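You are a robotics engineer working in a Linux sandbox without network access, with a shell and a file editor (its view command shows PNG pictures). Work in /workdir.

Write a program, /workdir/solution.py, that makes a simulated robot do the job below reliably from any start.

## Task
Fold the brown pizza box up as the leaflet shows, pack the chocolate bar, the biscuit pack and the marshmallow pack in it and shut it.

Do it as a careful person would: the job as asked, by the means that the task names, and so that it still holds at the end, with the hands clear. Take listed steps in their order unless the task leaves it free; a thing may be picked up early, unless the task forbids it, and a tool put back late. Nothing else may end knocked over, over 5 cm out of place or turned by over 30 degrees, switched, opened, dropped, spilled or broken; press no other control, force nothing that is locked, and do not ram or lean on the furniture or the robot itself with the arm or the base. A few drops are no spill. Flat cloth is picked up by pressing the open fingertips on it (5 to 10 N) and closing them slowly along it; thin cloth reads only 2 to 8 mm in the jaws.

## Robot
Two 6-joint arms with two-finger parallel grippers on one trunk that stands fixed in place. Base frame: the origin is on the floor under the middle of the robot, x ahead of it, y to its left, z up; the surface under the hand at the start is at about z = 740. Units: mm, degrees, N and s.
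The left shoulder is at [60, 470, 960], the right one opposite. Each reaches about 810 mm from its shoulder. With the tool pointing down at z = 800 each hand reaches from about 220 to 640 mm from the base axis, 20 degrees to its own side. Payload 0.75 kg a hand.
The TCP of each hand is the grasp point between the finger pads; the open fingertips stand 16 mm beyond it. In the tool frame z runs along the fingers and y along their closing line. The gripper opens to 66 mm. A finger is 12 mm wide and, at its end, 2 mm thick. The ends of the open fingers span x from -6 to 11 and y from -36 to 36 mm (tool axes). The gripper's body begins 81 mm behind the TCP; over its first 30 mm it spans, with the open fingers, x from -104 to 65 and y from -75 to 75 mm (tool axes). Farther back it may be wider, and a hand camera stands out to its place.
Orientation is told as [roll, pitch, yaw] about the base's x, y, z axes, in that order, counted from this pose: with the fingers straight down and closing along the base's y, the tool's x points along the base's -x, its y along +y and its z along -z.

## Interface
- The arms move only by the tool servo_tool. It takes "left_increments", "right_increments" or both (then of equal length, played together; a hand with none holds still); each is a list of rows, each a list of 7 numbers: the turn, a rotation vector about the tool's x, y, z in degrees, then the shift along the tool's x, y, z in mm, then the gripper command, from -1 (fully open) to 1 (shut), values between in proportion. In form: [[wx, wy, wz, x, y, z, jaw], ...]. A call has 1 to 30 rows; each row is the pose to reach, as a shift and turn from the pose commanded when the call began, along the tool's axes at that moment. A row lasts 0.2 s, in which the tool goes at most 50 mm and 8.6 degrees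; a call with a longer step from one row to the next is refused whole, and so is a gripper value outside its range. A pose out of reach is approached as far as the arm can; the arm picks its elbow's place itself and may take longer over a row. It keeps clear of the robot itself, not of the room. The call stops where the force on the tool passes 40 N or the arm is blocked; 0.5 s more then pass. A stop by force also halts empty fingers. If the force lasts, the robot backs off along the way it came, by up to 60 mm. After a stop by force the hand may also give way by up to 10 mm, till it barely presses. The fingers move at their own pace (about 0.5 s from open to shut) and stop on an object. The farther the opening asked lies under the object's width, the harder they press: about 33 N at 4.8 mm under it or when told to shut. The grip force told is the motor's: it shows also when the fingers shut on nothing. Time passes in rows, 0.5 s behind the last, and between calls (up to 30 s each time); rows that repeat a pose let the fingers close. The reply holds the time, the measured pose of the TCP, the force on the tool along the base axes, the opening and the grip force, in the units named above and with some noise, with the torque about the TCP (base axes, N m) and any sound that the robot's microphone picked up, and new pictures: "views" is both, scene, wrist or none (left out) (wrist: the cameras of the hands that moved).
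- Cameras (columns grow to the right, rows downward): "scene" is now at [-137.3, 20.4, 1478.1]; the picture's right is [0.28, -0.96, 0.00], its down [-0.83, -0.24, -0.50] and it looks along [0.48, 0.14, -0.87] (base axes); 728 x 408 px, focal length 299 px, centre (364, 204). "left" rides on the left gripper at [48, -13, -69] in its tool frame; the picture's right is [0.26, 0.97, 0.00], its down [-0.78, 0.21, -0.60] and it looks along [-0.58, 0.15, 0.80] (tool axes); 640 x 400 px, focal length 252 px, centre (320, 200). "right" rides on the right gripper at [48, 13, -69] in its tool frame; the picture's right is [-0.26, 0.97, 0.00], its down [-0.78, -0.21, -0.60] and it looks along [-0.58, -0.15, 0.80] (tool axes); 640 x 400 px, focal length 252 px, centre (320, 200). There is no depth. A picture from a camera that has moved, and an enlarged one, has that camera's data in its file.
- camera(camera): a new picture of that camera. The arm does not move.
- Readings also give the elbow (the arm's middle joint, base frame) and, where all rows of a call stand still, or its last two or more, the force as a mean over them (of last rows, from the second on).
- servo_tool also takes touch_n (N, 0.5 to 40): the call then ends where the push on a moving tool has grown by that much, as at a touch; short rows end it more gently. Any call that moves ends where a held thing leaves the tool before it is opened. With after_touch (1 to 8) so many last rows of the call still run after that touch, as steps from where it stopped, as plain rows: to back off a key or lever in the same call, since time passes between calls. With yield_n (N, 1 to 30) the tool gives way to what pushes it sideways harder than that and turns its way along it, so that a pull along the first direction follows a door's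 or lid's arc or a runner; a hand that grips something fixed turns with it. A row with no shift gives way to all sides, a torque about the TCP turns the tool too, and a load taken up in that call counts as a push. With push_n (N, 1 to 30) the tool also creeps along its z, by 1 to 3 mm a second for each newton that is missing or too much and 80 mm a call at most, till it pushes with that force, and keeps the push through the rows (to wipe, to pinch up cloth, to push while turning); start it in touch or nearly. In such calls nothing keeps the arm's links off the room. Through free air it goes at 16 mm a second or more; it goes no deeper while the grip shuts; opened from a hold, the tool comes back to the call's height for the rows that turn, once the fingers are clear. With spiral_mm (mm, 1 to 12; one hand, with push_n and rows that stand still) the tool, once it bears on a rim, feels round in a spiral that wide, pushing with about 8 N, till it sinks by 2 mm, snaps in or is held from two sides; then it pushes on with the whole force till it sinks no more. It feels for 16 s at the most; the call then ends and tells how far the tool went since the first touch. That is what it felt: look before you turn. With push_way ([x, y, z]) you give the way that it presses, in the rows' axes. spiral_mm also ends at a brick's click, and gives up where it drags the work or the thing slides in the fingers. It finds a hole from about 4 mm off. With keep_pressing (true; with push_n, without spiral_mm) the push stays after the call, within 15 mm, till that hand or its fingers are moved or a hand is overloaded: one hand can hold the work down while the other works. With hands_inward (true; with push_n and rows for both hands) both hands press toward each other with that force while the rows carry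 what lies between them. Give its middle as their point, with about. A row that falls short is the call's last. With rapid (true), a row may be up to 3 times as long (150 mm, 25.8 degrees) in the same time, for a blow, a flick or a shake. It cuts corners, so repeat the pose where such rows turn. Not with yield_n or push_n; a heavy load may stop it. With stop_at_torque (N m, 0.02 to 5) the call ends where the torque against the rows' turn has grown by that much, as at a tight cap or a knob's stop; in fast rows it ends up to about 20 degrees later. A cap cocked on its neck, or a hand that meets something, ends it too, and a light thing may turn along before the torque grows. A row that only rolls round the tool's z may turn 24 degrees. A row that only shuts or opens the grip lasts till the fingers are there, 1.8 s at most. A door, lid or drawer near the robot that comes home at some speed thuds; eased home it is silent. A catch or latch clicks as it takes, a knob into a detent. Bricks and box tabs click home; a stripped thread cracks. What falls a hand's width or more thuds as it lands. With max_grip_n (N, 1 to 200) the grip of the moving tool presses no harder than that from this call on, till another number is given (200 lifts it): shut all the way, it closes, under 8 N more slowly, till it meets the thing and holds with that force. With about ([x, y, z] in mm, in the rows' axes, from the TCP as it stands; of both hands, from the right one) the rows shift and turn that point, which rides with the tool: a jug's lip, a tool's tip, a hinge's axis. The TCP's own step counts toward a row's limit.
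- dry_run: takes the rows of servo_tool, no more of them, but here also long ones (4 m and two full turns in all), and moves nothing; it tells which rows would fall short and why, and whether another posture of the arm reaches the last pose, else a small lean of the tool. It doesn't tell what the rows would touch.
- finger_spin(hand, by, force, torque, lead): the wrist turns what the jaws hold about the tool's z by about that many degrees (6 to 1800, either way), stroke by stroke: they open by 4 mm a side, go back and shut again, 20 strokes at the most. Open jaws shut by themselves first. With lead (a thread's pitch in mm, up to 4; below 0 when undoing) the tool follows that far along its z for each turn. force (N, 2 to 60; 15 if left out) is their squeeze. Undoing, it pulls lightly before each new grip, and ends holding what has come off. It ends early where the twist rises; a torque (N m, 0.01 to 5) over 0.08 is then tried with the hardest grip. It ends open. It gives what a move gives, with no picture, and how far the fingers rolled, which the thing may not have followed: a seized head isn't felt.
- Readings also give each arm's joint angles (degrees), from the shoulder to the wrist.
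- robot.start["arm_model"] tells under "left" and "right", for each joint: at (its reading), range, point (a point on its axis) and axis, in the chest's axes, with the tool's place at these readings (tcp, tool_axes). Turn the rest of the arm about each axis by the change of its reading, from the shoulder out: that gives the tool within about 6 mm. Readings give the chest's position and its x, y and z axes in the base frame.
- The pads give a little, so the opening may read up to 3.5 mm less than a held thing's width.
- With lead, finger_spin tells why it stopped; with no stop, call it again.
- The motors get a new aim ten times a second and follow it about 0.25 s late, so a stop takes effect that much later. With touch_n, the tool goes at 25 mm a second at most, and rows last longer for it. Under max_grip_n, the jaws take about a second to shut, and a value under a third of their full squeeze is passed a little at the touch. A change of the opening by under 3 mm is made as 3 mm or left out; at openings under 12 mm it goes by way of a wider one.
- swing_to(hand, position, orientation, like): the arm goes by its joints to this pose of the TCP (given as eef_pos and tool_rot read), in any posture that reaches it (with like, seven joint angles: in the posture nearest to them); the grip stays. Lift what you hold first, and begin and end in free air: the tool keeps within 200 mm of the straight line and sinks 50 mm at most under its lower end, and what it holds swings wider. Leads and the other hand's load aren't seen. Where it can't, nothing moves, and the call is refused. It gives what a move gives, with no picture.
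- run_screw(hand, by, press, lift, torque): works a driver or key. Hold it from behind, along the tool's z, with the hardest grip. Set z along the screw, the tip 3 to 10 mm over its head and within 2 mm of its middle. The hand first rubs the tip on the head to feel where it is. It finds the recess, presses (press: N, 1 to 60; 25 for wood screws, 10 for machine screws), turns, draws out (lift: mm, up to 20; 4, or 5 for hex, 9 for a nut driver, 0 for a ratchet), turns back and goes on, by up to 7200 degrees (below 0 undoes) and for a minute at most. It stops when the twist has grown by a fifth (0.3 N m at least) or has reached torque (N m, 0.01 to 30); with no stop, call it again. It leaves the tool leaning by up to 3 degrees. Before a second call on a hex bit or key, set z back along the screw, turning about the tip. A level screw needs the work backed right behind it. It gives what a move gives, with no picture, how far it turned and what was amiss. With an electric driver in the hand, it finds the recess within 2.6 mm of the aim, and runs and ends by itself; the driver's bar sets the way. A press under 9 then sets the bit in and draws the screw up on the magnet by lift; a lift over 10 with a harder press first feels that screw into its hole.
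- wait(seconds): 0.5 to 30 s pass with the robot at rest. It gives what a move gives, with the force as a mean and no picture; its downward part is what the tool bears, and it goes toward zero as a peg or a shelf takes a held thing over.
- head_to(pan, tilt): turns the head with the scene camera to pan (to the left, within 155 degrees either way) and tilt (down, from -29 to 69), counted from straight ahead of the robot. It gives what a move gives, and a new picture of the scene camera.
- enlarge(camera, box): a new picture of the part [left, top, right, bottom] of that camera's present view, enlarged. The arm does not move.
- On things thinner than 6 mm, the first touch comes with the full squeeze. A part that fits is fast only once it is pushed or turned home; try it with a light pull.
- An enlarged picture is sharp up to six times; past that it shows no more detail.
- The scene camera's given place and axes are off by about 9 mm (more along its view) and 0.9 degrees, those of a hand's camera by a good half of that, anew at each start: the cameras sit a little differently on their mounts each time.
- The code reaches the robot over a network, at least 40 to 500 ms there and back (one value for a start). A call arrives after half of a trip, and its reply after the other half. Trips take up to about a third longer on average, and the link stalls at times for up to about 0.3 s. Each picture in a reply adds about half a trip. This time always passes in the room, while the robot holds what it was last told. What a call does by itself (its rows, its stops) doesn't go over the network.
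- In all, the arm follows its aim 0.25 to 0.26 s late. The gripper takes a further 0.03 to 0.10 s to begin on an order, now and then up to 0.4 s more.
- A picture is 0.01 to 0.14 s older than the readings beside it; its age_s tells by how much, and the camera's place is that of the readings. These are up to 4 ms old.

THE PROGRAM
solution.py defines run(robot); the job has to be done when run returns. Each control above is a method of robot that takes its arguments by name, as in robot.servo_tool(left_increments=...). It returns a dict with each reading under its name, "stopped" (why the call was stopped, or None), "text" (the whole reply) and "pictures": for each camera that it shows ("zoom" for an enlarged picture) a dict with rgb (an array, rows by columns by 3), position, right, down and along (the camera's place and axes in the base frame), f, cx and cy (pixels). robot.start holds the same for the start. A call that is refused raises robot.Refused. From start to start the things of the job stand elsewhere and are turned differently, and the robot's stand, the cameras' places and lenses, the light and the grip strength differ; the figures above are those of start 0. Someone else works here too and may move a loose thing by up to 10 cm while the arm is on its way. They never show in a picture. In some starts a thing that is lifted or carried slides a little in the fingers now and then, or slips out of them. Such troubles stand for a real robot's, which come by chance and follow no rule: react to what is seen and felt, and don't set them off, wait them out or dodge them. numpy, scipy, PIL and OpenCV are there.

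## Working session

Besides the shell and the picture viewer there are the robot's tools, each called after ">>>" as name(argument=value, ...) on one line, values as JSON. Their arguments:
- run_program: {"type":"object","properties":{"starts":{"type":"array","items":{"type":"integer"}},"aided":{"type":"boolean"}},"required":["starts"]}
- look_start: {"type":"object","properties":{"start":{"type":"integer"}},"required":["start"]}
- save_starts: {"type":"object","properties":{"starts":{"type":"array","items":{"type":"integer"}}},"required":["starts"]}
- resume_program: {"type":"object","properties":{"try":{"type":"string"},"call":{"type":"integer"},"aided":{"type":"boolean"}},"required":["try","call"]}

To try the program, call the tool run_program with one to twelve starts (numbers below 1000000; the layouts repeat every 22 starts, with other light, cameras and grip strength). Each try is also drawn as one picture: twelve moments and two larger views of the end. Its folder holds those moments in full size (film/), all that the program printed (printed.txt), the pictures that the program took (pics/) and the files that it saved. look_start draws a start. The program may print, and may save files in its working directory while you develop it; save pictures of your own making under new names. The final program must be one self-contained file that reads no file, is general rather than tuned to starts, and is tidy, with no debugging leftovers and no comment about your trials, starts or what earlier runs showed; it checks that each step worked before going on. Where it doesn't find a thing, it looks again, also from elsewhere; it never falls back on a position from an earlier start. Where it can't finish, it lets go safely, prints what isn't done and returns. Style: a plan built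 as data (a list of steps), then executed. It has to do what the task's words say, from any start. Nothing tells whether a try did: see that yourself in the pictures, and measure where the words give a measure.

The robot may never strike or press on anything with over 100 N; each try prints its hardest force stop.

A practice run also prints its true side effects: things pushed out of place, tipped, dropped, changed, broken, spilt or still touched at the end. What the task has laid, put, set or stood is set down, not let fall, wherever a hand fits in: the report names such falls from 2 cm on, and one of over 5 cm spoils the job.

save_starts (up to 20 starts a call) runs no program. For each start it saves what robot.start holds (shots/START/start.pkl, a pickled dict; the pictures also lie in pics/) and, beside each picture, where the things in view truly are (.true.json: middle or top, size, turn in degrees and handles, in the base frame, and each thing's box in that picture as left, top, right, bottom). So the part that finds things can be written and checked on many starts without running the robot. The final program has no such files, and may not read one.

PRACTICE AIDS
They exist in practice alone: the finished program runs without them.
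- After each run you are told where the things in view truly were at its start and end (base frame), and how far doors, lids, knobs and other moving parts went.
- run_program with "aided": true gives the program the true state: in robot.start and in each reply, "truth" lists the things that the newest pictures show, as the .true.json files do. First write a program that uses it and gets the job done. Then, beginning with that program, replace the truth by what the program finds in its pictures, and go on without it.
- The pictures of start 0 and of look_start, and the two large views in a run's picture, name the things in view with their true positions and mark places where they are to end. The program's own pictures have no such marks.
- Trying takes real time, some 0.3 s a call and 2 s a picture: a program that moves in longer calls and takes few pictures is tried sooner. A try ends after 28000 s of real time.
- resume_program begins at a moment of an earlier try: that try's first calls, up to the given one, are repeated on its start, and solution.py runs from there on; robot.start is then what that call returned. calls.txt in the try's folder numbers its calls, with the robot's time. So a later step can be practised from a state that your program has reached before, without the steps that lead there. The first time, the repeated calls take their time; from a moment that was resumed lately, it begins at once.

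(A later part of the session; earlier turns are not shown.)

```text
truly, parts that move: brown pizza box right side turns from 90 (shut) to 0 (open) degrees: 0 at the start, 0 to 152.4 on the way, 88.9 at the end; brown pizza box right back ear turns from 90 (shut) to 0 (open) degrees: 0 at the start, -44.9 to 149.7 on the way, 83.1 at the end; brown pizza box right front ear turns from 90 (shut) to 0 (open) degrees: -0 at the start, -44.5 to 149.4 on the way, 89.6 at the end; brown pizza box back wall turns from 90 (shut) to 0 (open) degrees: -0 at the start, -2.3 to 90.5 on the way, 24.3 at the end; brown pizza box front wall turns from 90 (shut) to 0 (open) degrees: -0 at the start, -0.1 to 90.6 on the way, 89.5 at the end; brown pizza box inner wall turns from 90 (shut) to 0 (open) degrees: 0 at the start, 0 to 122.4 on the way, 94.1 at the end; brown pizza box wall top turns from 90 (shut) to 0 (open) degrees: 0 at the start, -1 to 86 on the way, 85 at the end; brown pizza box left side turns from 90 (shut) to 0 (open) degrees: 0 at the start, 0 to 161.6 on the way, 90.3 at the end
pack the marshmallow pack: the marshmallow pack is no longer where it was
pack the marshmallow pack: the marshmallow pack is no longer where it was
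pack the marshmallow pack: the marshmallow pack is no longer where it was

start 61: the program ran to its end; ended at 1155 s after 480 calls; force stops 0; side effects: none; picture: runs/080_start61/film.png
truly, at the start (base frame, mm): brown pizza box middle [379.0, -68.0, 741.0], turned -169.0 degrees; chocolate bar middle [324.0, 289.0, 748.0], turned -55.0 degrees; brown pizza box inside top [379.0, -70.0, 743.0], turned -169.0 degrees; biscuit pack middle [474.0, 273.0, 751.0], turned -113.0 degrees; marshmallow pack middle [650.0, 206.0, 751.0], turned 102.0 degrees; brown pizza box front wall middle [356.0, 52.0, 741.0], turned to -0.0 degrees (shut 90.0, open 0.0); brown pizza box right side middle [264.0, -90.0, 741.0], turned to -0.0 degrees (shut 90.0, open 0.0); brown pizza box wall top middle [350.0, 80.0, 741.0], turned to 0.0 degrees (shut 90.0, open 0.0); brown pizza box right front ear middle [241.0, 30.0, 741.0], turned to -0.0 degrees (shut 90.0, open 0.0); brown pizza box inner wall middle [345.0, 108.0, 741.0], turned to 0.0 degrees (shut 90.0, open 0.0); brown pizza box left side middle [494.0, -46.0, 741.0], turned to 0.0 degrees (shut 90.0, open 0.0); brown pizza box back wall middle [402.0, -188.0, 741.0], turned to -0.0 degrees (shut 90.0, open 0.0); brown pizza box left front ear middle [470.0, 75.0, 741.0], turned to -0.0 degrees (shut 90.0, open 0.0); brown pizza box right back ear middle [287.0, -210.0, 741.0], turned to 0.0 degrees (shut 90.0, open 0.0); brown pizza box left back ear middle [517.0, -165.0, 741.0], turned to 0.0 degrees (shut 90.0, open 0.0); brown pizza box lid middle [425.0, -303.0, 741.0], turned to -0.0 degrees (shut 90.0, open 0.0)
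truly, at the end (base frame, mm): brown pizza box middle [415.0, -43.0, 741.0], turned -179.0 degrees; chocolate bar middle [466.0, -48.0, 751.0], turned 92.0 degrees; brown pizza box inside top [415.0, -45.0, 743.0], turned -179.0 degrees; biscuit pack middle [420.0, -45.0, 754.0], turned -89.0 degrees; marshmallow pack middle [650.0, 206.0, 751.0], turned 102.0 degrees; brown pizza box lid flap middle [419.0, -356.0, 863.0], turned to 52.1 degrees (shut 90.0, open 0.0); brown pizza box right lid wing middle [334.0, -264.0, 823.0], turned to 98.0 degrees (shut 90.0, open 0.0); brown pizza box lid middle [418.0, -268.0, 804.0], turned to -2.6 degrees (shut 90.0, open 0.0); brown pizza box left lid wing middle [504.0, -262.0, 823.0], turned to 92.1 degrees (shut 90.0, open 0.0); brown pizza box right back ear middle [353.0, -140.0, 768.0], turned to 84.5 degrees (shut 90.0, open 0.0); brown pizza box back wall middle [417.0, -163.0, 753.0], turned to 27.5 degrees (shut 90.0, open 0.0); brown pizza box wall top middle [414.0, 50.0, 793.0], turned to 82.6 degrees (shut 90.0, open 0.0); brown pizza box front wall middle [414.0, 54.0, 767.0], turned to 89.5 degrees (shut 90.0, open 0.0); brown pizza box inner wall middle [414.0, 46.0, 768.0], turned to 96.5 degrees (shut 90.0, open 0.0); brown pizza box left back ear middle [480.0, -138.0, 768.0], turned to 85.4 degrees (shut 90.0, open 0.0)
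truly, parts that move: brown pizza box front wall turns from 90 (shut) to 0 (open) degrees: -0 at the start, -0.1 to 90.5 on the way, 89.5 at the end; brown pizza box right side turns from 90 (shut) to 0 (open) degrees: -0 at the start, -0 to 151.8 on the way, 89 at the end; brown pizza box wall top turns from 90 (shut) to 0 (open) degrees: 0 at the start, -1.5 to 83.3 on the way, 82.6 at the end; brown pizza box right front ear turns from 90 (shut) to 0 (open) degrees: -0 at the start, -42.8 to 149.3 on the way, 89.6 at the end; brown pizza box inner wall turns from 90 (shut) to 0 (open) degrees: 0 at the start, 0 to 121.1 on the way, 96.5 at the end; brown pizza box left side turns from 90 (shut) to 0 (open) degrees: 0 at the start, 0 to 148.4 on the way, 88.8 at the end; brown pizza box back wall turns from 90 (shut) to 0 (open) degrees: -0 at the start, -2.4 to 90.5 on the way, 27.5 at the end; brown pizza box left front ear turns from 90 (shut) to 0 (open) degrees: -0 at the start, -28.4 to 152.1 on the way, 89.6 at the end
pack the marshmallow pack: the marshmallow pack is no longer where it was
pack the marshmallow pack: the marshmallow pack is no longer where it was
pack the marshmallow pack: the marshmallow pack is no longer where it was

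start 40: the program ran to its end; ended at 1202 s after 465 calls; force stops 0; side effects: none; picture: runs/080_start40/film.png
truly, at the start (base frame, mm): brown pizza box middle [403.0, -93.0, 741.0], turned 165.0 degrees; chocolate bar middle [339.0, 286.0, 748.0], turned -125.0 degrees; brown pizza box inside top [403.0, -95.0, 743.0], turned 165.0 degrees; biscuit pack middle [578.0, 252.0, 751.0], turned 89.0 degrees; marshmallow pack middle [480.0, 368.0, 751.0], turned 14.0 degrees; brown pizza box right side middle [290.0, -62.0, 741.0], turned to 0.0 degrees (shut 90.0, open 0.0); brown pizza box right front ear middle [323.0, 56.0, 741.0], turned to -0.0 degrees (shut 90.0, open 0.0); brown pizza box front wall middle [436.0, 24.0, 741.0], turned to -0.0 degrees (shut 90.0, open 0.0); brown pizza box wall top middle [443.0, 52.0, 741.0], turned to -0.0 degrees (shut 90.0, open 0.0); brown pizza box inner wall middle [451.0, 80.0, 741.0], turned to 0.0 degrees (shut 90.0, open 0.0); brown pizza box right back ear middle [258.0, -180.0, 741.0], turned to 0.0 degrees (shut 90.0, open 0.0); brown pizza box back wall middle [371.0, -211.0, 741.0], turned to -0.0 degrees (shut 90.0, open 0.0); brown pizza box left side middle [516.0, -124.0, 741.0], turned to 0.0 degrees (shut 90.0, open 0.0); brown pizza box left front ear middle [549.0, -6.0, 741.0], turned to -0.0 degrees (shut 90.0, open 0.0); brown pizza box left back ear middle [484.0, -242.0, 741.0], turned to 0.0 degrees (shut 90.0, open 0.0); brown pizza box right lid wing middle [236.0, -299.0, 741.0], turned to 0.0 degrees (shut 90.0, open 0.0)
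truly, at the end (base frame, mm): brown pizza box middle [418.0, -41.0, 741.0], turned 177.0 degrees; chocolate bar middle [470.0, -48.0, 751.0], turned -91.0 degrees; brown pizza box inside top [418.0, -43.0, 743.0], turned 177.0 degrees; biscuit pack middle [423.0, -46.0, 754.0], turned 87.0 degrees; marshmallow pack middle [480.0, 368.0, 751.0], turned 14.0 degrees; brown pizza box lid flap middle [404.0, -350.0, 867.0], turned to 53.3 degrees (shut 90.0, open 0.0); brown pizza box right lid wing middle [324.0, -255.0, 825.0], turned to 97.8 degrees (shut 90.0, open 0.0); brown pizza box lid middle [408.0, -264.0, 806.0], turned to -2.6 degrees (shut 90.0, open 0.0); brown pizza box left lid wing middle [492.0, -263.0, 825.0], turned to 99.4 degrees (shut 90.0, open 0.0); brown pizza box right back ear middle [351.0, -133.0, 767.0], turned to 85.9 degrees (shut 90.0, open 0.0); brown pizza box back wall middle [413.0, -160.0, 754.0], turned to 28.6 degrees (shut 90.0, open 0.0); brown pizza box wall top middle [423.0, 53.0, 793.0], turned to 86.2 degrees (shut 90.0, open 0.0); brown pizza box front wall middle [423.0, 56.0, 767.0], turned to 89.5 degrees (shut 90.0, open 0.0); brown pizza box inner wall middle [422.0, 49.0, 768.0], turned to 93.0 degrees (shut 90.0, open 0.0); brown pizza box left back ear middle [477.0, -139.0, 767.0], turned to 86.6 degrees (shut 90.0, open 0.0)
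truly, parts that move: brown pizza box right side turns from 90 (shut) to 0 (open) degrees: 0 at the start, 0 to 152.4 on the way, 90.2 at the end; brown pizza box right front ear turns from 90 (shut) to 0 (open) degrees: -0 at the start, -45.3 to 150 on the way, 89.6 at the end; brown pizza box front wall turns from 90 (shut) to 0 (open) degrees: -0 at the start, -0.1 to 90.6 on the way, 89.5 at the end; brown pizza box wall top turns from 90 (shut) to 0 (open) degrees: -0 at the start, -0 to 87.4 on the way, 86.2 at the end; brown pizza box inner wall turns from 90 (shut) to 0 (open) degrees: 0 at the start, 0 to 121.7 on the way, 93 at the end; brown pizza box right back ear turns from 90 (shut) to 0 (open) degrees: 0 at the start, -45.8 to 152.9 on the way, 85.9 at the end; brown pizza box back wall turns from 90 (shut) to 0 (open) degrees: -0 at the start, -2.4 to 90.5 on the way, 28.6 at the end; brown pizza box left side turns from 90 (shut) to 0 (open) degrees: 0 at the start, 0 to 158 on the way, 90.2 at the end
pack the marshmallow pack: the marshmallow pack is no longer where it was
pack the marshmallow pack: the marshmallow pack is no longer where it was
pack the marshmallow pack: the marshmallow pack is no longer where it was

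start 43: the program ran to its end; ended at 1230 s after 474 calls; force stops 0; side effects: none; picture: runs/080_start43/film.png
truly, at the start (base frame, mm): brown pizza box middle [443.0, -88.0, 741.0], turned -159.0 degrees; chocolate bar middle [395.0, 243.0, 748.0], turned 85.0 degrees; brown pizza box inside top [443.0, -89.0, 743.0], turned -159.0 degrees; biscuit pack middle [465.0, 300.0, 751.0], turned -87.0 degrees; marshmallow pack middle [670.0, 276.0, 751.0], turned 84.0 degrees; brown pizza box right front ear middle [289.0, -15.0, 741.0], turned to -0.0 degrees (shut 90.0, open 0.0); brown pizza box right side middle [333.0, -130.0, 741.0], turned to 0.0 degrees (shut 90.0, open 0.0); brown pizza box front wall middle [399.0, 26.0, 741.0], turned to -0.0 degrees (shut 90.0, open 0.0); brown pizza box wall top middle [388.0, 53.0, 741.0], turned to -0.0 degrees (shut 90.0, open 0.0); brown pizza box inner wall middle [378.0, 80.0, 741.0], turned to 0.0 degrees (shut 90.0, open 0.0); brown pizza box right back ear middle [377.0, -243.0, 741.0], turned to 0.0 degrees (shut 90.0, open 0.0); brown pizza box left front ear middle [508.0, 68.0, 741.0], turned to -0.0 degrees (shut 90.0, open 0.0); brown pizza box back wall middle [486.0, -202.0, 741.0], turned to -0.0 degrees (shut 90.0, open 0.0); brown pizza box left side middle [552.0, -46.0, 741.0], turned to 0.0 degrees (shut 90.0, open 0.0)
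truly, at the end (base frame, mm): brown pizza box middle [425.0, -36.0, 741.0], turned 179.0 degrees; chocolate bar middle [479.0, -40.0, 751.0], turned 92.0 degrees; brown pizza box inside top [425.0, -38.0, 743.0], turned 179.0 degrees; biscuit pack middle [431.0, -40.0, 754.0], turned -91.0 degrees; marshmallow pack middle [670.0, 276.0, 751.0], turned 84.0 degrees; brown pizza box lid flap middle [421.0, -354.0, 852.0], turned to 52.7 degrees (shut 90.0, open 0.0); brown pizza box right lid wing middle [338.0, -259.0, 817.0], turned to 98.0 degrees (shut 90.0, open 0.0); brown pizza box lid middle [423.0, -264.0, 797.0], turned to -2.4 degrees (shut 90.0, open 0.0); brown pizza box left lid wing middle [508.0, -261.0, 817.0], turned to 94.6 degrees (shut 90.0, open 0.0); brown pizza box right back ear middle [361.0, -131.0, 767.0], turned to 84.5 degrees (shut 90.0, open 0.0); brown pizza box wall top middle [426.0, 58.0, 793.0], turned to 85.8 degrees (shut 90.0, open 0.0); brown pizza box back wall middle [424.0, -156.0, 752.0], turned to 24.4 degrees (shut 90.0, open 0.0); brown pizza box front wall middle [426.0, 61.0, 767.0], turned to 89.5 degrees (shut 90.0, open 0.0); brown pizza box inner wall middle [426.0, 54.0, 768.0], turned to 93.3 degrees (shut 90.0, open 0.0); brown pizza box left back ear middle [487.0, -131.0, 767.0], turned to 86.8 degrees (shut 90.0, open 0.0)
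truly, parts that move: brown pizza box right front ear turns from 90 (shut) to 0 (open) degrees: -0 at the start, -55.9 to 149.1 on the way, 89.6 at the end; brown pizza box right side turns from 90 (shut) to 0 (open) degrees: 0 at the start, 0 to 155.4 on the way, 89.7 at the end; brown pizza box front wall turns from 90 (shut) to 0 (open) degrees: -0 at the start, -0.4 to 90.6 on the way, 89.5 at the end; brown pizza box wall top turns from 90 (shut) to 0 (open) degrees: -0 at the start, -0.3 to 86.2 on the way, 85.8 at the end; brown pizza box inner wall turns from 90 (shut) to 0 (open) degrees: 0 at the start, 0 to 121.7 on the way, 93.3 at the end; brown pizza box right back ear turns from 90 (shut) to 0 (open) degrees: 0 at the start, -56.3 to 150.9 on the way, 84.5 at the end; brown pizza box left front ear turns from 90 (shut) to 0 (open) degrees: -0 at the start, -45.2 to 153.5 on the way, 89.6 at the end; brown pizza box back wall turns from 90 (shut) to 0 (open) degrees: -0 at the start, -2.5 to 90.5 on the way, 24.4 at the end
pack the marshmallow pack: the marshmallow pack is no longer where it was
pack the marshmallow pack: the marshmallow pack is no longer where it was
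pack the marshmallow pack: the marshmallow pack is no longer where it was

start 50: the program ran to its end; ended at 661 s after 280 calls; force stops 0; side effects: none; picture: runs/080_start50/film.png
truly, at the start (base frame, mm): brown pizza box middle [389.0, -4.0, 741.0], turned 165.0 degrees; chocolate bar middle [344.0, 293.0, 748.0], turned 112.0 degrees; brown pizza box inside top [388.0, -6.0, 743.0], turned 165.0 degrees; biscuit pack middle [452.0, 337.0, 751.0], turned -85.0 degrees; marshmallow pack middle [551.0, 293.0, 751.0], turned 95.0 degrees; brown pizza box right side middle [276.0, 27.0, 741.0], turned to -0.0 degrees (shut 90.0, open 0.0); brown pizza box right back ear middle [244.0, -91.0, 741.0], turned to 0.0 degrees (shut 90.0, open 0.0); brown pizza box back wall middle [357.0, -122.0, 741.0], turned to -0.0 degrees (shut 90.0, open 0.0); brown pizza box right front ear middle [308.0, 145.0, 741.0], turned to -0.0 degrees (shut 90.0, open 0.0); brown pizza box front wall middle [421.0, 114.0, 741.0], turned to -0.0 degrees (shut 90.0, open 0.0); brown pizza box right lid wing middle [222.0, -210.0, 741.0], turned to 0.0 degrees (shut 90.0, open 0.0); brown pizza box lid middle [326.0, -235.0, 741.0], turned to -0.0 degrees (shut 90.0, open 0.0); brown pizza box left side middle [502.0, -35.0, 741.0], turned to 0.0 degrees (shut 90.0, open 0.0); brown pizza box wall top middle [428.0, 142.0, 741.0], turned to -0.0 degrees (shut 90.0, open 0.0); brown pizza box left back ear middle [470.0, -152.0, 741.0], turned to 0.0 degrees (shut 90.0, open 0.0); brown pizza box inner wall middle [436.0, 169.0, 741.0], turned to 0.0 degrees (shut 90.0, open 0.0)
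truly, at the end (base frame, mm): brown pizza box middle [312.0, 342.0, 759.0], turned 166.0 degrees; brown pizza box inside top [311.0, 341.0, 761.0], turned 166.0 degrees; biscuit pack middle [452.0, 337.0, 751.0], turned -85.0 degrees; marshmallow pack middle [551.0, 293.0, 751.0], turned 95.0 degrees; brown pizza box inner wall middle [332.0, 444.0, 821.0], turned to 72.2 degrees (shut 90.0, open 0.0); brown pizza box wall top middle [338.0, 466.0, 809.0], turned to 32.2 degrees (shut 90.0, open 0.0); brown pizza box left front ear middle [392.0, 419.0, 794.0], turned to 87.2 degrees (shut 90.0, open 0.0); brown pizza box front wall middle [336.0, 451.0, 785.0], turned to 50.9 degrees (shut 90.0, open 0.0); brown pizza box right front ear middle [272.0, 447.0, 784.0], turned to 88.4 degrees (shut 90.0, open 0.0); brown pizza box left side middle [399.0, 320.0, 792.0], turned to 90.0 degrees (shut 90.0, open 0.0); brown pizza box right side middle [222.0, 363.0, 778.0], turned to 91.5 degrees (shut 90.0, open 0.0); brown pizza box left back ear middle [349.0, 234.0, 785.0], turned to 85.8 degrees (shut 90.0, open 0.0); brown pizza box right back ear middle [227.0, 263.0, 775.0], turned to 84.1 degrees (shut 90.0, open 0.0); brown pizza box back wall middle [284.0, 223.0, 753.0], turned to -0.4 degrees (shut 90.0, open 0.0); brown pizza box lid middle [257.0, 110.0, 746.0], turned to 0.0 degrees (shut 90.0, open 0.0); brown pizza box left lid wing middle [360.0, 81.0, 754.0], turned to 0.0 degrees (shut 90.0, open 0.0)
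truly, parts that move: brown pizza box right side turns from 90 (shut) to 0 (open) degrees: -0 at the start, -0 to 160.8 on the way, 91.5 at the end; brown pizza box right back ear turns from 90 (shut) to 0 (open) degrees: 0 at the start, -73.2 to 152.3 on the way, 84.1 at the end; brown pizza box back wall turns from 90 (shut) to 0 (open) degrees: -0 at the start, -2.2 to 1.6 on the way, -0.4 at the end; brown pizza box right front ear turns from 90 (shut) to 0 (open) degrees: -0 at the start, -72.8 to 149.9 on the way, 88.4 at the end; brown pizza box front wall turns from 90 (shut) to 0 (open) degrees: -0 at the start, -0.1 to 90.6 on the way, 50.9 at the end; brown pizza box right lid wing turns from 90 (shut) to 0 (open) degrees: 0 at the start, 0 to 0.1 on the way, 0.1 at the end; brown pizza box lid turns from 90 (shut) to 0 (open) degrees: -0 at the start, -1.1 to 0.3 on the way, 0 at the end; brown pizza box left side turns from 90 (shut) to 0 (open) degrees: 0 at the start, 0 to 153 on the way, 90 at the end
roll the inner wall over and lock its tabs: a move ended early: right hand out of reach, approached as far as the arm can: row 15 (row 15: the arm would meet the other arm; short by 20.0 mm and 0.0 degrees)
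roll the inner wall over and lock its tabs: the box is not to be seen
roll the inner wall over and lock its tabs: the box is not to be seen

start 45: the program ran to its end; ended at 1252 s after 490 calls; force stops 2, the hardest at 60 N; side effects: none; picture: runs/080_start45/film.png
truly, at the start (base frame, mm): brown pizza box middle [362.0, -20.0, 741.0], turned -177.0 degrees; chocolate bar middle [323.0, 336.0, 748.0], turned 59.0 degrees; brown pizza box inside top [362.0, -21.0, 743.0], turned -177.0 degrees; biscuit pack middle [520.0, 216.0, 751.0], turned 3.0 degrees; marshmallow pack middle [592.0, 326.0, 751.0], turned 46.0 degrees; brown pizza box right side middle [245.0, -25.0, 741.0], turned to 0.0 degrees (shut 90.0, open 0.0); brown pizza box right front ear middle [240.0, 97.0, 741.0], turned to -0.0 degrees (shut 90.0, open 0.0); brown pizza box front wall middle [357.0, 102.0, 741.0], turned to -0.0 degrees (shut 90.0, open 0.0); brown pizza box right back ear middle [251.0, -147.0, 741.0], turned to 0.0 degrees (shut 90.0, open 0.0); brown pizza box inner wall middle [354.0, 160.0, 741.0], turned to 0.0 degrees (shut 90.0, open 0.0); brown pizza box back wall middle [368.0, -142.0, 741.0], turned to -0.0 degrees (shut 90.0, open 0.0); brown pizza box wall top middle [355.0, 131.0, 741.0], turned to 0.0 degrees (shut 90.0, open 0.0); brown pizza box left side middle [479.0, -15.0, 741.0], turned to 0.0 degrees (shut 90.0, open 0.0); brown pizza box left front ear middle [473.0, 108.0, 741.0], turned to -0.0 degrees (shut 90.0, open 0.0); brown pizza box left back ear middle [484.0, -136.0, 741.0], turned to 0.0 degrees (shut 90.0, open 0.0); brown pizza box right lid wing middle [266.0, -267.0, 741.0], turned to 0.0 degrees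 (shut 90.0, open 0.0)
truly, at the end (base frame, mm): brown pizza box middle [427.0, -45.0, 741.0], turned 179.0 degrees; chocolate bar middle [479.0, -51.0, 751.0], turned 90.0 degrees; brown pizza box inside top [427.0, -47.0, 743.0], turned 179.0 degrees; biscuit pack middle [433.0, -50.0, 754.0], turned 89.0 degrees; marshmallow pack middle [592.0, 326.0, 751.0], turned 46.0 degrees; brown pizza box lid flap middle [419.0, -357.0, 862.0], turned to 52.6 degrees (shut 90.0, open 0.0); brown pizza box right lid wing middle [337.0, -263.0, 823.0], turned to 98.3 degrees (shut 90.0, open 0.0); brown pizza box lid middle [421.0, -270.0, 803.0], turned to -2.4 degrees (shut 90.0, open 0.0); brown pizza box left lid wing middle [504.0, -267.0, 823.0], turned to 102.2 degrees (shut 90.0, open 0.0); brown pizza box right back ear middle [361.0, -139.0, 767.0], turned to 84.9 degrees (shut 90.0, open 0.0); brown pizza box back wall middle [424.0, -164.0, 753.0], turned to 27.3 degrees (shut 90.0, open 0.0); brown pizza box wall top middle [429.0, 49.0, 793.0], turned to 84.5 degrees (shut 90.0, open 0.0); brown pizza box front wall middle [429.0, 52.0, 767.0], turned to 89.5 degrees (shut 90.0, open 0.0); brown pizza box inner wall middle [429.0, 45.0, 768.0], turned to 94.6 degrees (shut 90.0, open 0.0); brown pizza box left back ear middle [487.0, -141.0, 767.0], turned to 86.9 degrees (shut 90.0, open 0.0)
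truly, parts that move: brown pizza box right side turns from 90 (shut) to 0 (open) degrees: 0 at the start, 0 to 153.2 on the way, 89.8 at the end; brown pizza box right front ear turns from 90 (shut) to 0 (open) degrees: -0 at the start, -48.2 to 150.5 on the way, 89.6 at the end; brown pizza box front wall turns from 90 (shut) to 0 (open) degrees: -0 at the start, -0.1 to 90.6 on the way, 89.5 at the end; brown pizza box right back ear turns from 90 (shut) to 0 (open) degrees: 0 at the start, -48.6 to 151.3 on the way, 84.9 at the end; brown pizza box inner wall turns from 90 (shut) to 0 (open) degrees: 0 at the start, 0 to 123.1 on the way, 94.6 at the end; brown pizza box back wall turns from 90 (shut) to 0 (open) degrees: -0 at the start, -2.3 to 90.5 on the way, 27.3 at the end; brown pizza box wall top turns from 90 (shut) to 0 (open) degrees: 0 at the start, 0 to 85.3 on the way, 84.5 at the end; brown pizza box left side turns from 90 (shut) to 0 (open) degrees: 0 at the start, 0 to 151.9 on the way, 90.2 at the end
pack the biscuit pack: the biscuit pack is no longer where it was
pack the marshmallow pack: the marshmallow pack is no longer where it was
pack the marshmallow pack: the marshmallow pack is no longer where it was
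pack the marshmallow pack: the marshmallow pack is no longer where it was

start 64: the program ran to its end; ended at 1854 s after 896 calls; force stops 2, the hardest at 40 N; side effects: none; picture: runs/080_start64/film.png
truly, at the start (base frame, mm): brown pizza box middle [461.0, 6.0, 741.0], turned 160.0 degrees; chocolate bar middle [343.0, 273.0, 748.0], turned -79.0 degrees; brown pizza box inside top [460.0, 4.0, 743.0], turned 160.0 degrees; biscuit pack middle [470.0, 279.0, 751.0], turned -135.0 degrees; marshmallow pack middle [623.0, 298.0, 751.0], turned -165.0 degrees; brown pizza box right front ear middle [392.0, 161.0, 741.0], turned to -0.0 degrees (shut 90.0, open 0.0); brown pizza box right back ear middle [309.0, -69.0, 741.0], turned to 0.0 degrees (shut 90.0, open 0.0); brown pizza box right side middle [351.0, 46.0, 741.0], turned to -0.0 degrees (shut 90.0, open 0.0); brown pizza box inner wall middle [522.0, 175.0, 741.0], turned to 0.0 degrees (shut 90.0, open 0.0); brown pizza box wall top middle [512.0, 148.0, 741.0], turned to 0.0 degrees (shut 90.0, open 0.0); brown pizza box front wall middle [502.0, 121.0, 741.0], turned to -0.0 degrees (shut 90.0, open 0.0); brown pizza box back wall middle [419.0, -109.0, 741.0], turned to -0.0 degrees (shut 90.0, open 0.0); brown pizza box right lid wing middle [278.0, -186.0, 741.0], turned to 0.0 degrees (shut 90.0, open 0.0); brown pizza box lid middle [379.0, -219.0, 741.0], turned to -0.0 degrees (shut 90.0, open 0.0); brown pizza box left back ear middle [529.0, -148.0, 741.0], turned to 0.0 degrees (shut 90.0, open 0.0); brown pizza box left front ear middle [612.0, 81.0, 741.0], turned to -0.0 degrees (shut 90.0, open 0.0)
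truly, at the end (base frame, mm): brown pizza box middle [427.0, -37.0, 741.0], turned -178.0 degrees; chocolate bar middle [477.0, -39.0, 751.0], turned -87.0 degrees; brown pizza box inside top [427.0, -38.0, 743.0], turned -178.0 degrees; biscuit pack middle [430.0, -42.0, 754.0], turned -88.0 degrees; marshmallow pack middle [623.0, 298.0, 751.0], turned -165.0 degrees; brown pizza box lid flap middle [436.0, -359.0, 844.0], turned to 51.2 degrees (shut 90.0, open 0.0); brown pizza box right lid wing middle [349.0, -265.0, 812.0], turned to 98.4 degrees (shut 90.0, open 0.0); brown pizza box lid middle [433.0, -267.0, 792.0], turned to -2.4 degrees (shut 90.0, open 0.0); brown pizza box left lid wing middle [519.0, -261.0, 812.0], turned to 92.0 degrees (shut 90.0, open 0.0); brown pizza box right back ear middle [366.0, -135.0, 767.0], turned to 83.4 degrees (shut 90.0, open 0.0); brown pizza box wall top middle [424.0, 57.0, 793.0], turned to 85.1 degrees (shut 90.0, open 0.0); brown pizza box back wall middle [430.0, -157.0, 751.0], turned to 22.4 degrees (shut 90.0, open 0.0); brown pizza box front wall middle [424.0, 60.0, 767.0], turned to 89.5 degrees (shut 90.0, open 0.0); brown pizza box inner wall middle [424.0, 53.0, 768.0], turned to 94.1 degrees (shut 90.0, open 0.0); brown pizza box left back ear middle [493.0, -131.0, 767.0], turned to 85.1 degrees (shut 90.0, open 0.0)
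truly, parts that move: brown pizza box right front ear turns from 90 (shut) to 0 (open) degrees: -0 at the start, -71.5 to 149.1 on the way, 89.6 at the end; brown pizza box right back ear turns from 90 (shut) to 0 (open) degrees: 0 at the start, -71.9 to 150.1 on the way, 83.4 at the end; brown pizza box right side turns from 90 (shut) to 0 (open) degrees: -0 at the start, -0 to 160.3 on the way, 89 at the end; brown pizza box inner wall turns from 90 (shut) to 0 (open) degrees: 0 at the start, 0 to 121.9 on the way, 94.1 at the end; brown pizza box wall top turns from 90 (shut) to 0 (open) degrees: 0 at the start, -0.6 to 86.3 on the way, 85.1 at the end; brown pizza box front wall turns from 90 (shut) to 0 (open) degrees: -0 at the start, -0.1 to 90.6 on the way, 89.5 at the end; brown pizza box back wall turns from 90 (shut) to 0 (open) degrees: -0 at the start, -2.4 to 90.5 on the way, 22.4 at the end; brown pizza box right lid wing turns from 90 (shut) to 0 (open) degrees: 0 at the start, 0 to 164.7 on the way, 98.4 at the end
stand the right side up: a move ended early: left hand out of reach, approached as far as the arm can: row 10 (row 10: joint 6 at its end (1 is at the shoulder); short by 17.0 mm and 7.0 degrees)
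stand the left side up: the left side could not be lifted
crease the back wall and fold the flap: a move ended early: stopped in row 13 (right hand): the force on the tool passed its limit at 40 N (the readings are from after the stop); the commanded pose is now the measured one
fold the right wing: a move ended early: stopped in row 11 (left hand): the force on the tool passed its limit at 40 N (the readings are from after the stop); the commanded pose is now the measured one
fold the right wing: the right wing does not stay upright
pack the marshmallow pack: the marshmallow pack is no longer where it was
pack the marshmallow pack: the marshmallow pack is no longer where it was
pack the marshmallow pack: the marshmallow pack is no longer where it was

start 49: the program ran to its end; ended at 1098 s after 493 calls; force stops 0; side effects: none; picture: runs/080_start49/film.png
truly, at the start (base frame, mm): brown pizza box middle [372.0, -40.0, 741.0], turned 157.0 degrees; chocolate bar middle [275.0, 259.0, 748.0], turned -108.0 degrees; brown pizza box inside top [371.0, -41.0, 743.0], turned 157.0 degrees; biscuit pack middle [449.0, 408.0, 751.0], turned -81.0 degrees; marshmallow pack middle [431.0, 251.0, 751.0], turned 173.0 degrees; brown pizza box right side middle [264.0, 6.0, 741.0], turned to 0.0 degrees (shut 90.0, open 0.0); brown pizza box front wall middle [420.0, 73.0, 741.0], turned to -0.0 degrees (shut 90.0, open 0.0); brown pizza box back wall middle [324.0, -152.0, 741.0], turned to -0.0 degrees (shut 90.0, open 0.0); brown pizza box left side middle [479.0, -86.0, 741.0], turned to 0.0 degrees (shut 90.0, open 0.0); brown pizza box wall top middle [431.0, 99.0, 741.0], turned to -0.0 degrees (shut 90.0, open 0.0); brown pizza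 box right front ear middle [312.0, 119.0, 741.0], turned to -0.0 degrees (shut 90.0, open 0.0); brown pizza box right back ear middle [216.0, -106.0, 741.0], turned to 0.0 degrees (shut 90.0, open 0.0); brown pizza box inner wall middle [442.0, 126.0, 741.0], turned to 0.0 degrees (shut 90.0, open 0.0); brown pizza box left front ear middle [527.0, 27.0, 741.0], turned to -0.0 degrees (shut 90.0, open 0.0); brown pizza box left back ear middle [431.0, -198.0, 741.0], turned to 0.0 degrees (shut 90.0, open 0.0); brown pizza box lid middle [278.0, -260.0, 741.0], turned to -0.0 degrees (shut 90.0, open 0.0)
truly, at the end (base frame, mm): brown pizza box middle [423.0, -42.0, 741.0], turned 180.0 degrees; chocolate bar middle [473.0, -47.0, 751.0], turned -89.0 degrees; brown pizza box inside top [423.0, -44.0, 743.0], turned 180.0 degrees; biscuit pack middle [426.0, -43.0, 754.0], turned 91.0 degrees; marshmallow pack middle [431.0, 251.0, 751.0], turned 173.0 degrees; brown pizza box lid flap middle [422.0, -366.0, 842.0], turned to 51.3 degrees (shut 90.0, open 0.0); brown pizza box right lid wing middle [338.0, -269.0, 811.0], turned to 97.6 degrees (shut 90.0, open 0.0); brown pizza box lid middle [423.0, -273.0, 791.0], turned to -2.3 degrees (shut 90.0, open 0.0); brown pizza box left lid wing middle [509.0, -269.0, 811.0], turned to 91.1 degrees (shut 90.0, open 0.0); brown pizza box right back ear middle [360.0, -139.0, 767.0], turned to 83.7 degrees (shut 90.0, open 0.0); brown pizza box back wall middle [423.0, -163.0, 751.0], turned to 22.0 degrees (shut 90.0, open 0.0); brown pizza box wall top middle [424.0, 51.0, 793.0], turned to 85.0 degrees (shut 90.0, open 0.0); brown pizza box front wall middle [424.0, 54.0, 767.0], turned to 89.5 degrees (shut 90.0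, open 0.0); brown pizza box inner wall middle [424.0, 47.0, 768.0], turned to 94.1 degrees (shut 90.0, open 0.0); brown pizza box left back ear middle [486.0, -139.0, 767.0], turned to 84.4 degrees (shut 90.0, open 0.0)
truly, parts that move: brown pizza box right side turns from 90 (shut) to 0 (open) degrees: 0 at the start, 0 to 159.2 on the way, 89.3 at the end; brown pizza box front wall turns from 90 (shut) to 0 (open) degrees: -0 at the start, -0.1 to 90.6 on the way, 89.5 at the end; brown pizza box back wall turns from 90 (shut) to 0 (open) degrees: -0 at the start, -2.3 to 90.5 on the way, 22 at the end; brown pizza box left side turns from 90 (shut) to 0 (open) degrees: 0 at the start, 0 to 162 on the way, 89.4 at the end; brown pizza box wall top turns from 90 (shut) to 0 (open) degrees: -0 at the start, -0.5 to 86.2 on the way, 85 at the end; brown pizza box right front ear turns from 90 (shut) to 0 (open) degrees: -0 at the start, -67.2 to 147.1 on the way, 89.6 at the end; brown pizza box right back ear turns from 90 (shut) to 0 (open) degrees: 0 at the start, -67.5 to 152.2 on the way, 83.7 at the end; brown pizza box inner wall turns from 90 (shut) to 0 (open) degrees: 0 at the start, 0 to 122.5 on the way, 94.1 at the end
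pack the marshmallow pack: the marshmallow pack is no longer where it was
pack the marshmallow pack: the marshmallow pack is no longer where it was
pack the marshmallow pack: the marshmallow pack is no longer where it was
```

```bash
cd /workdir && ls runs | tail -15 && wc -l src/*.py
```

```text
075_start33
076_start33
077_start33
078_start33
079_start8
080_start38
080_start40
080_start43
080_start45
080_start49
080_start50
080_start56
080_start57
080_start61
080_start64
   49 src/a_head.py
   64 src/b_arm.py
  104 src/c_card.py
  336 src/d_eye.py
  138 src/e_move.py
  935 src/f_job.py
   53 src/g_plan.py
 1679 total
```

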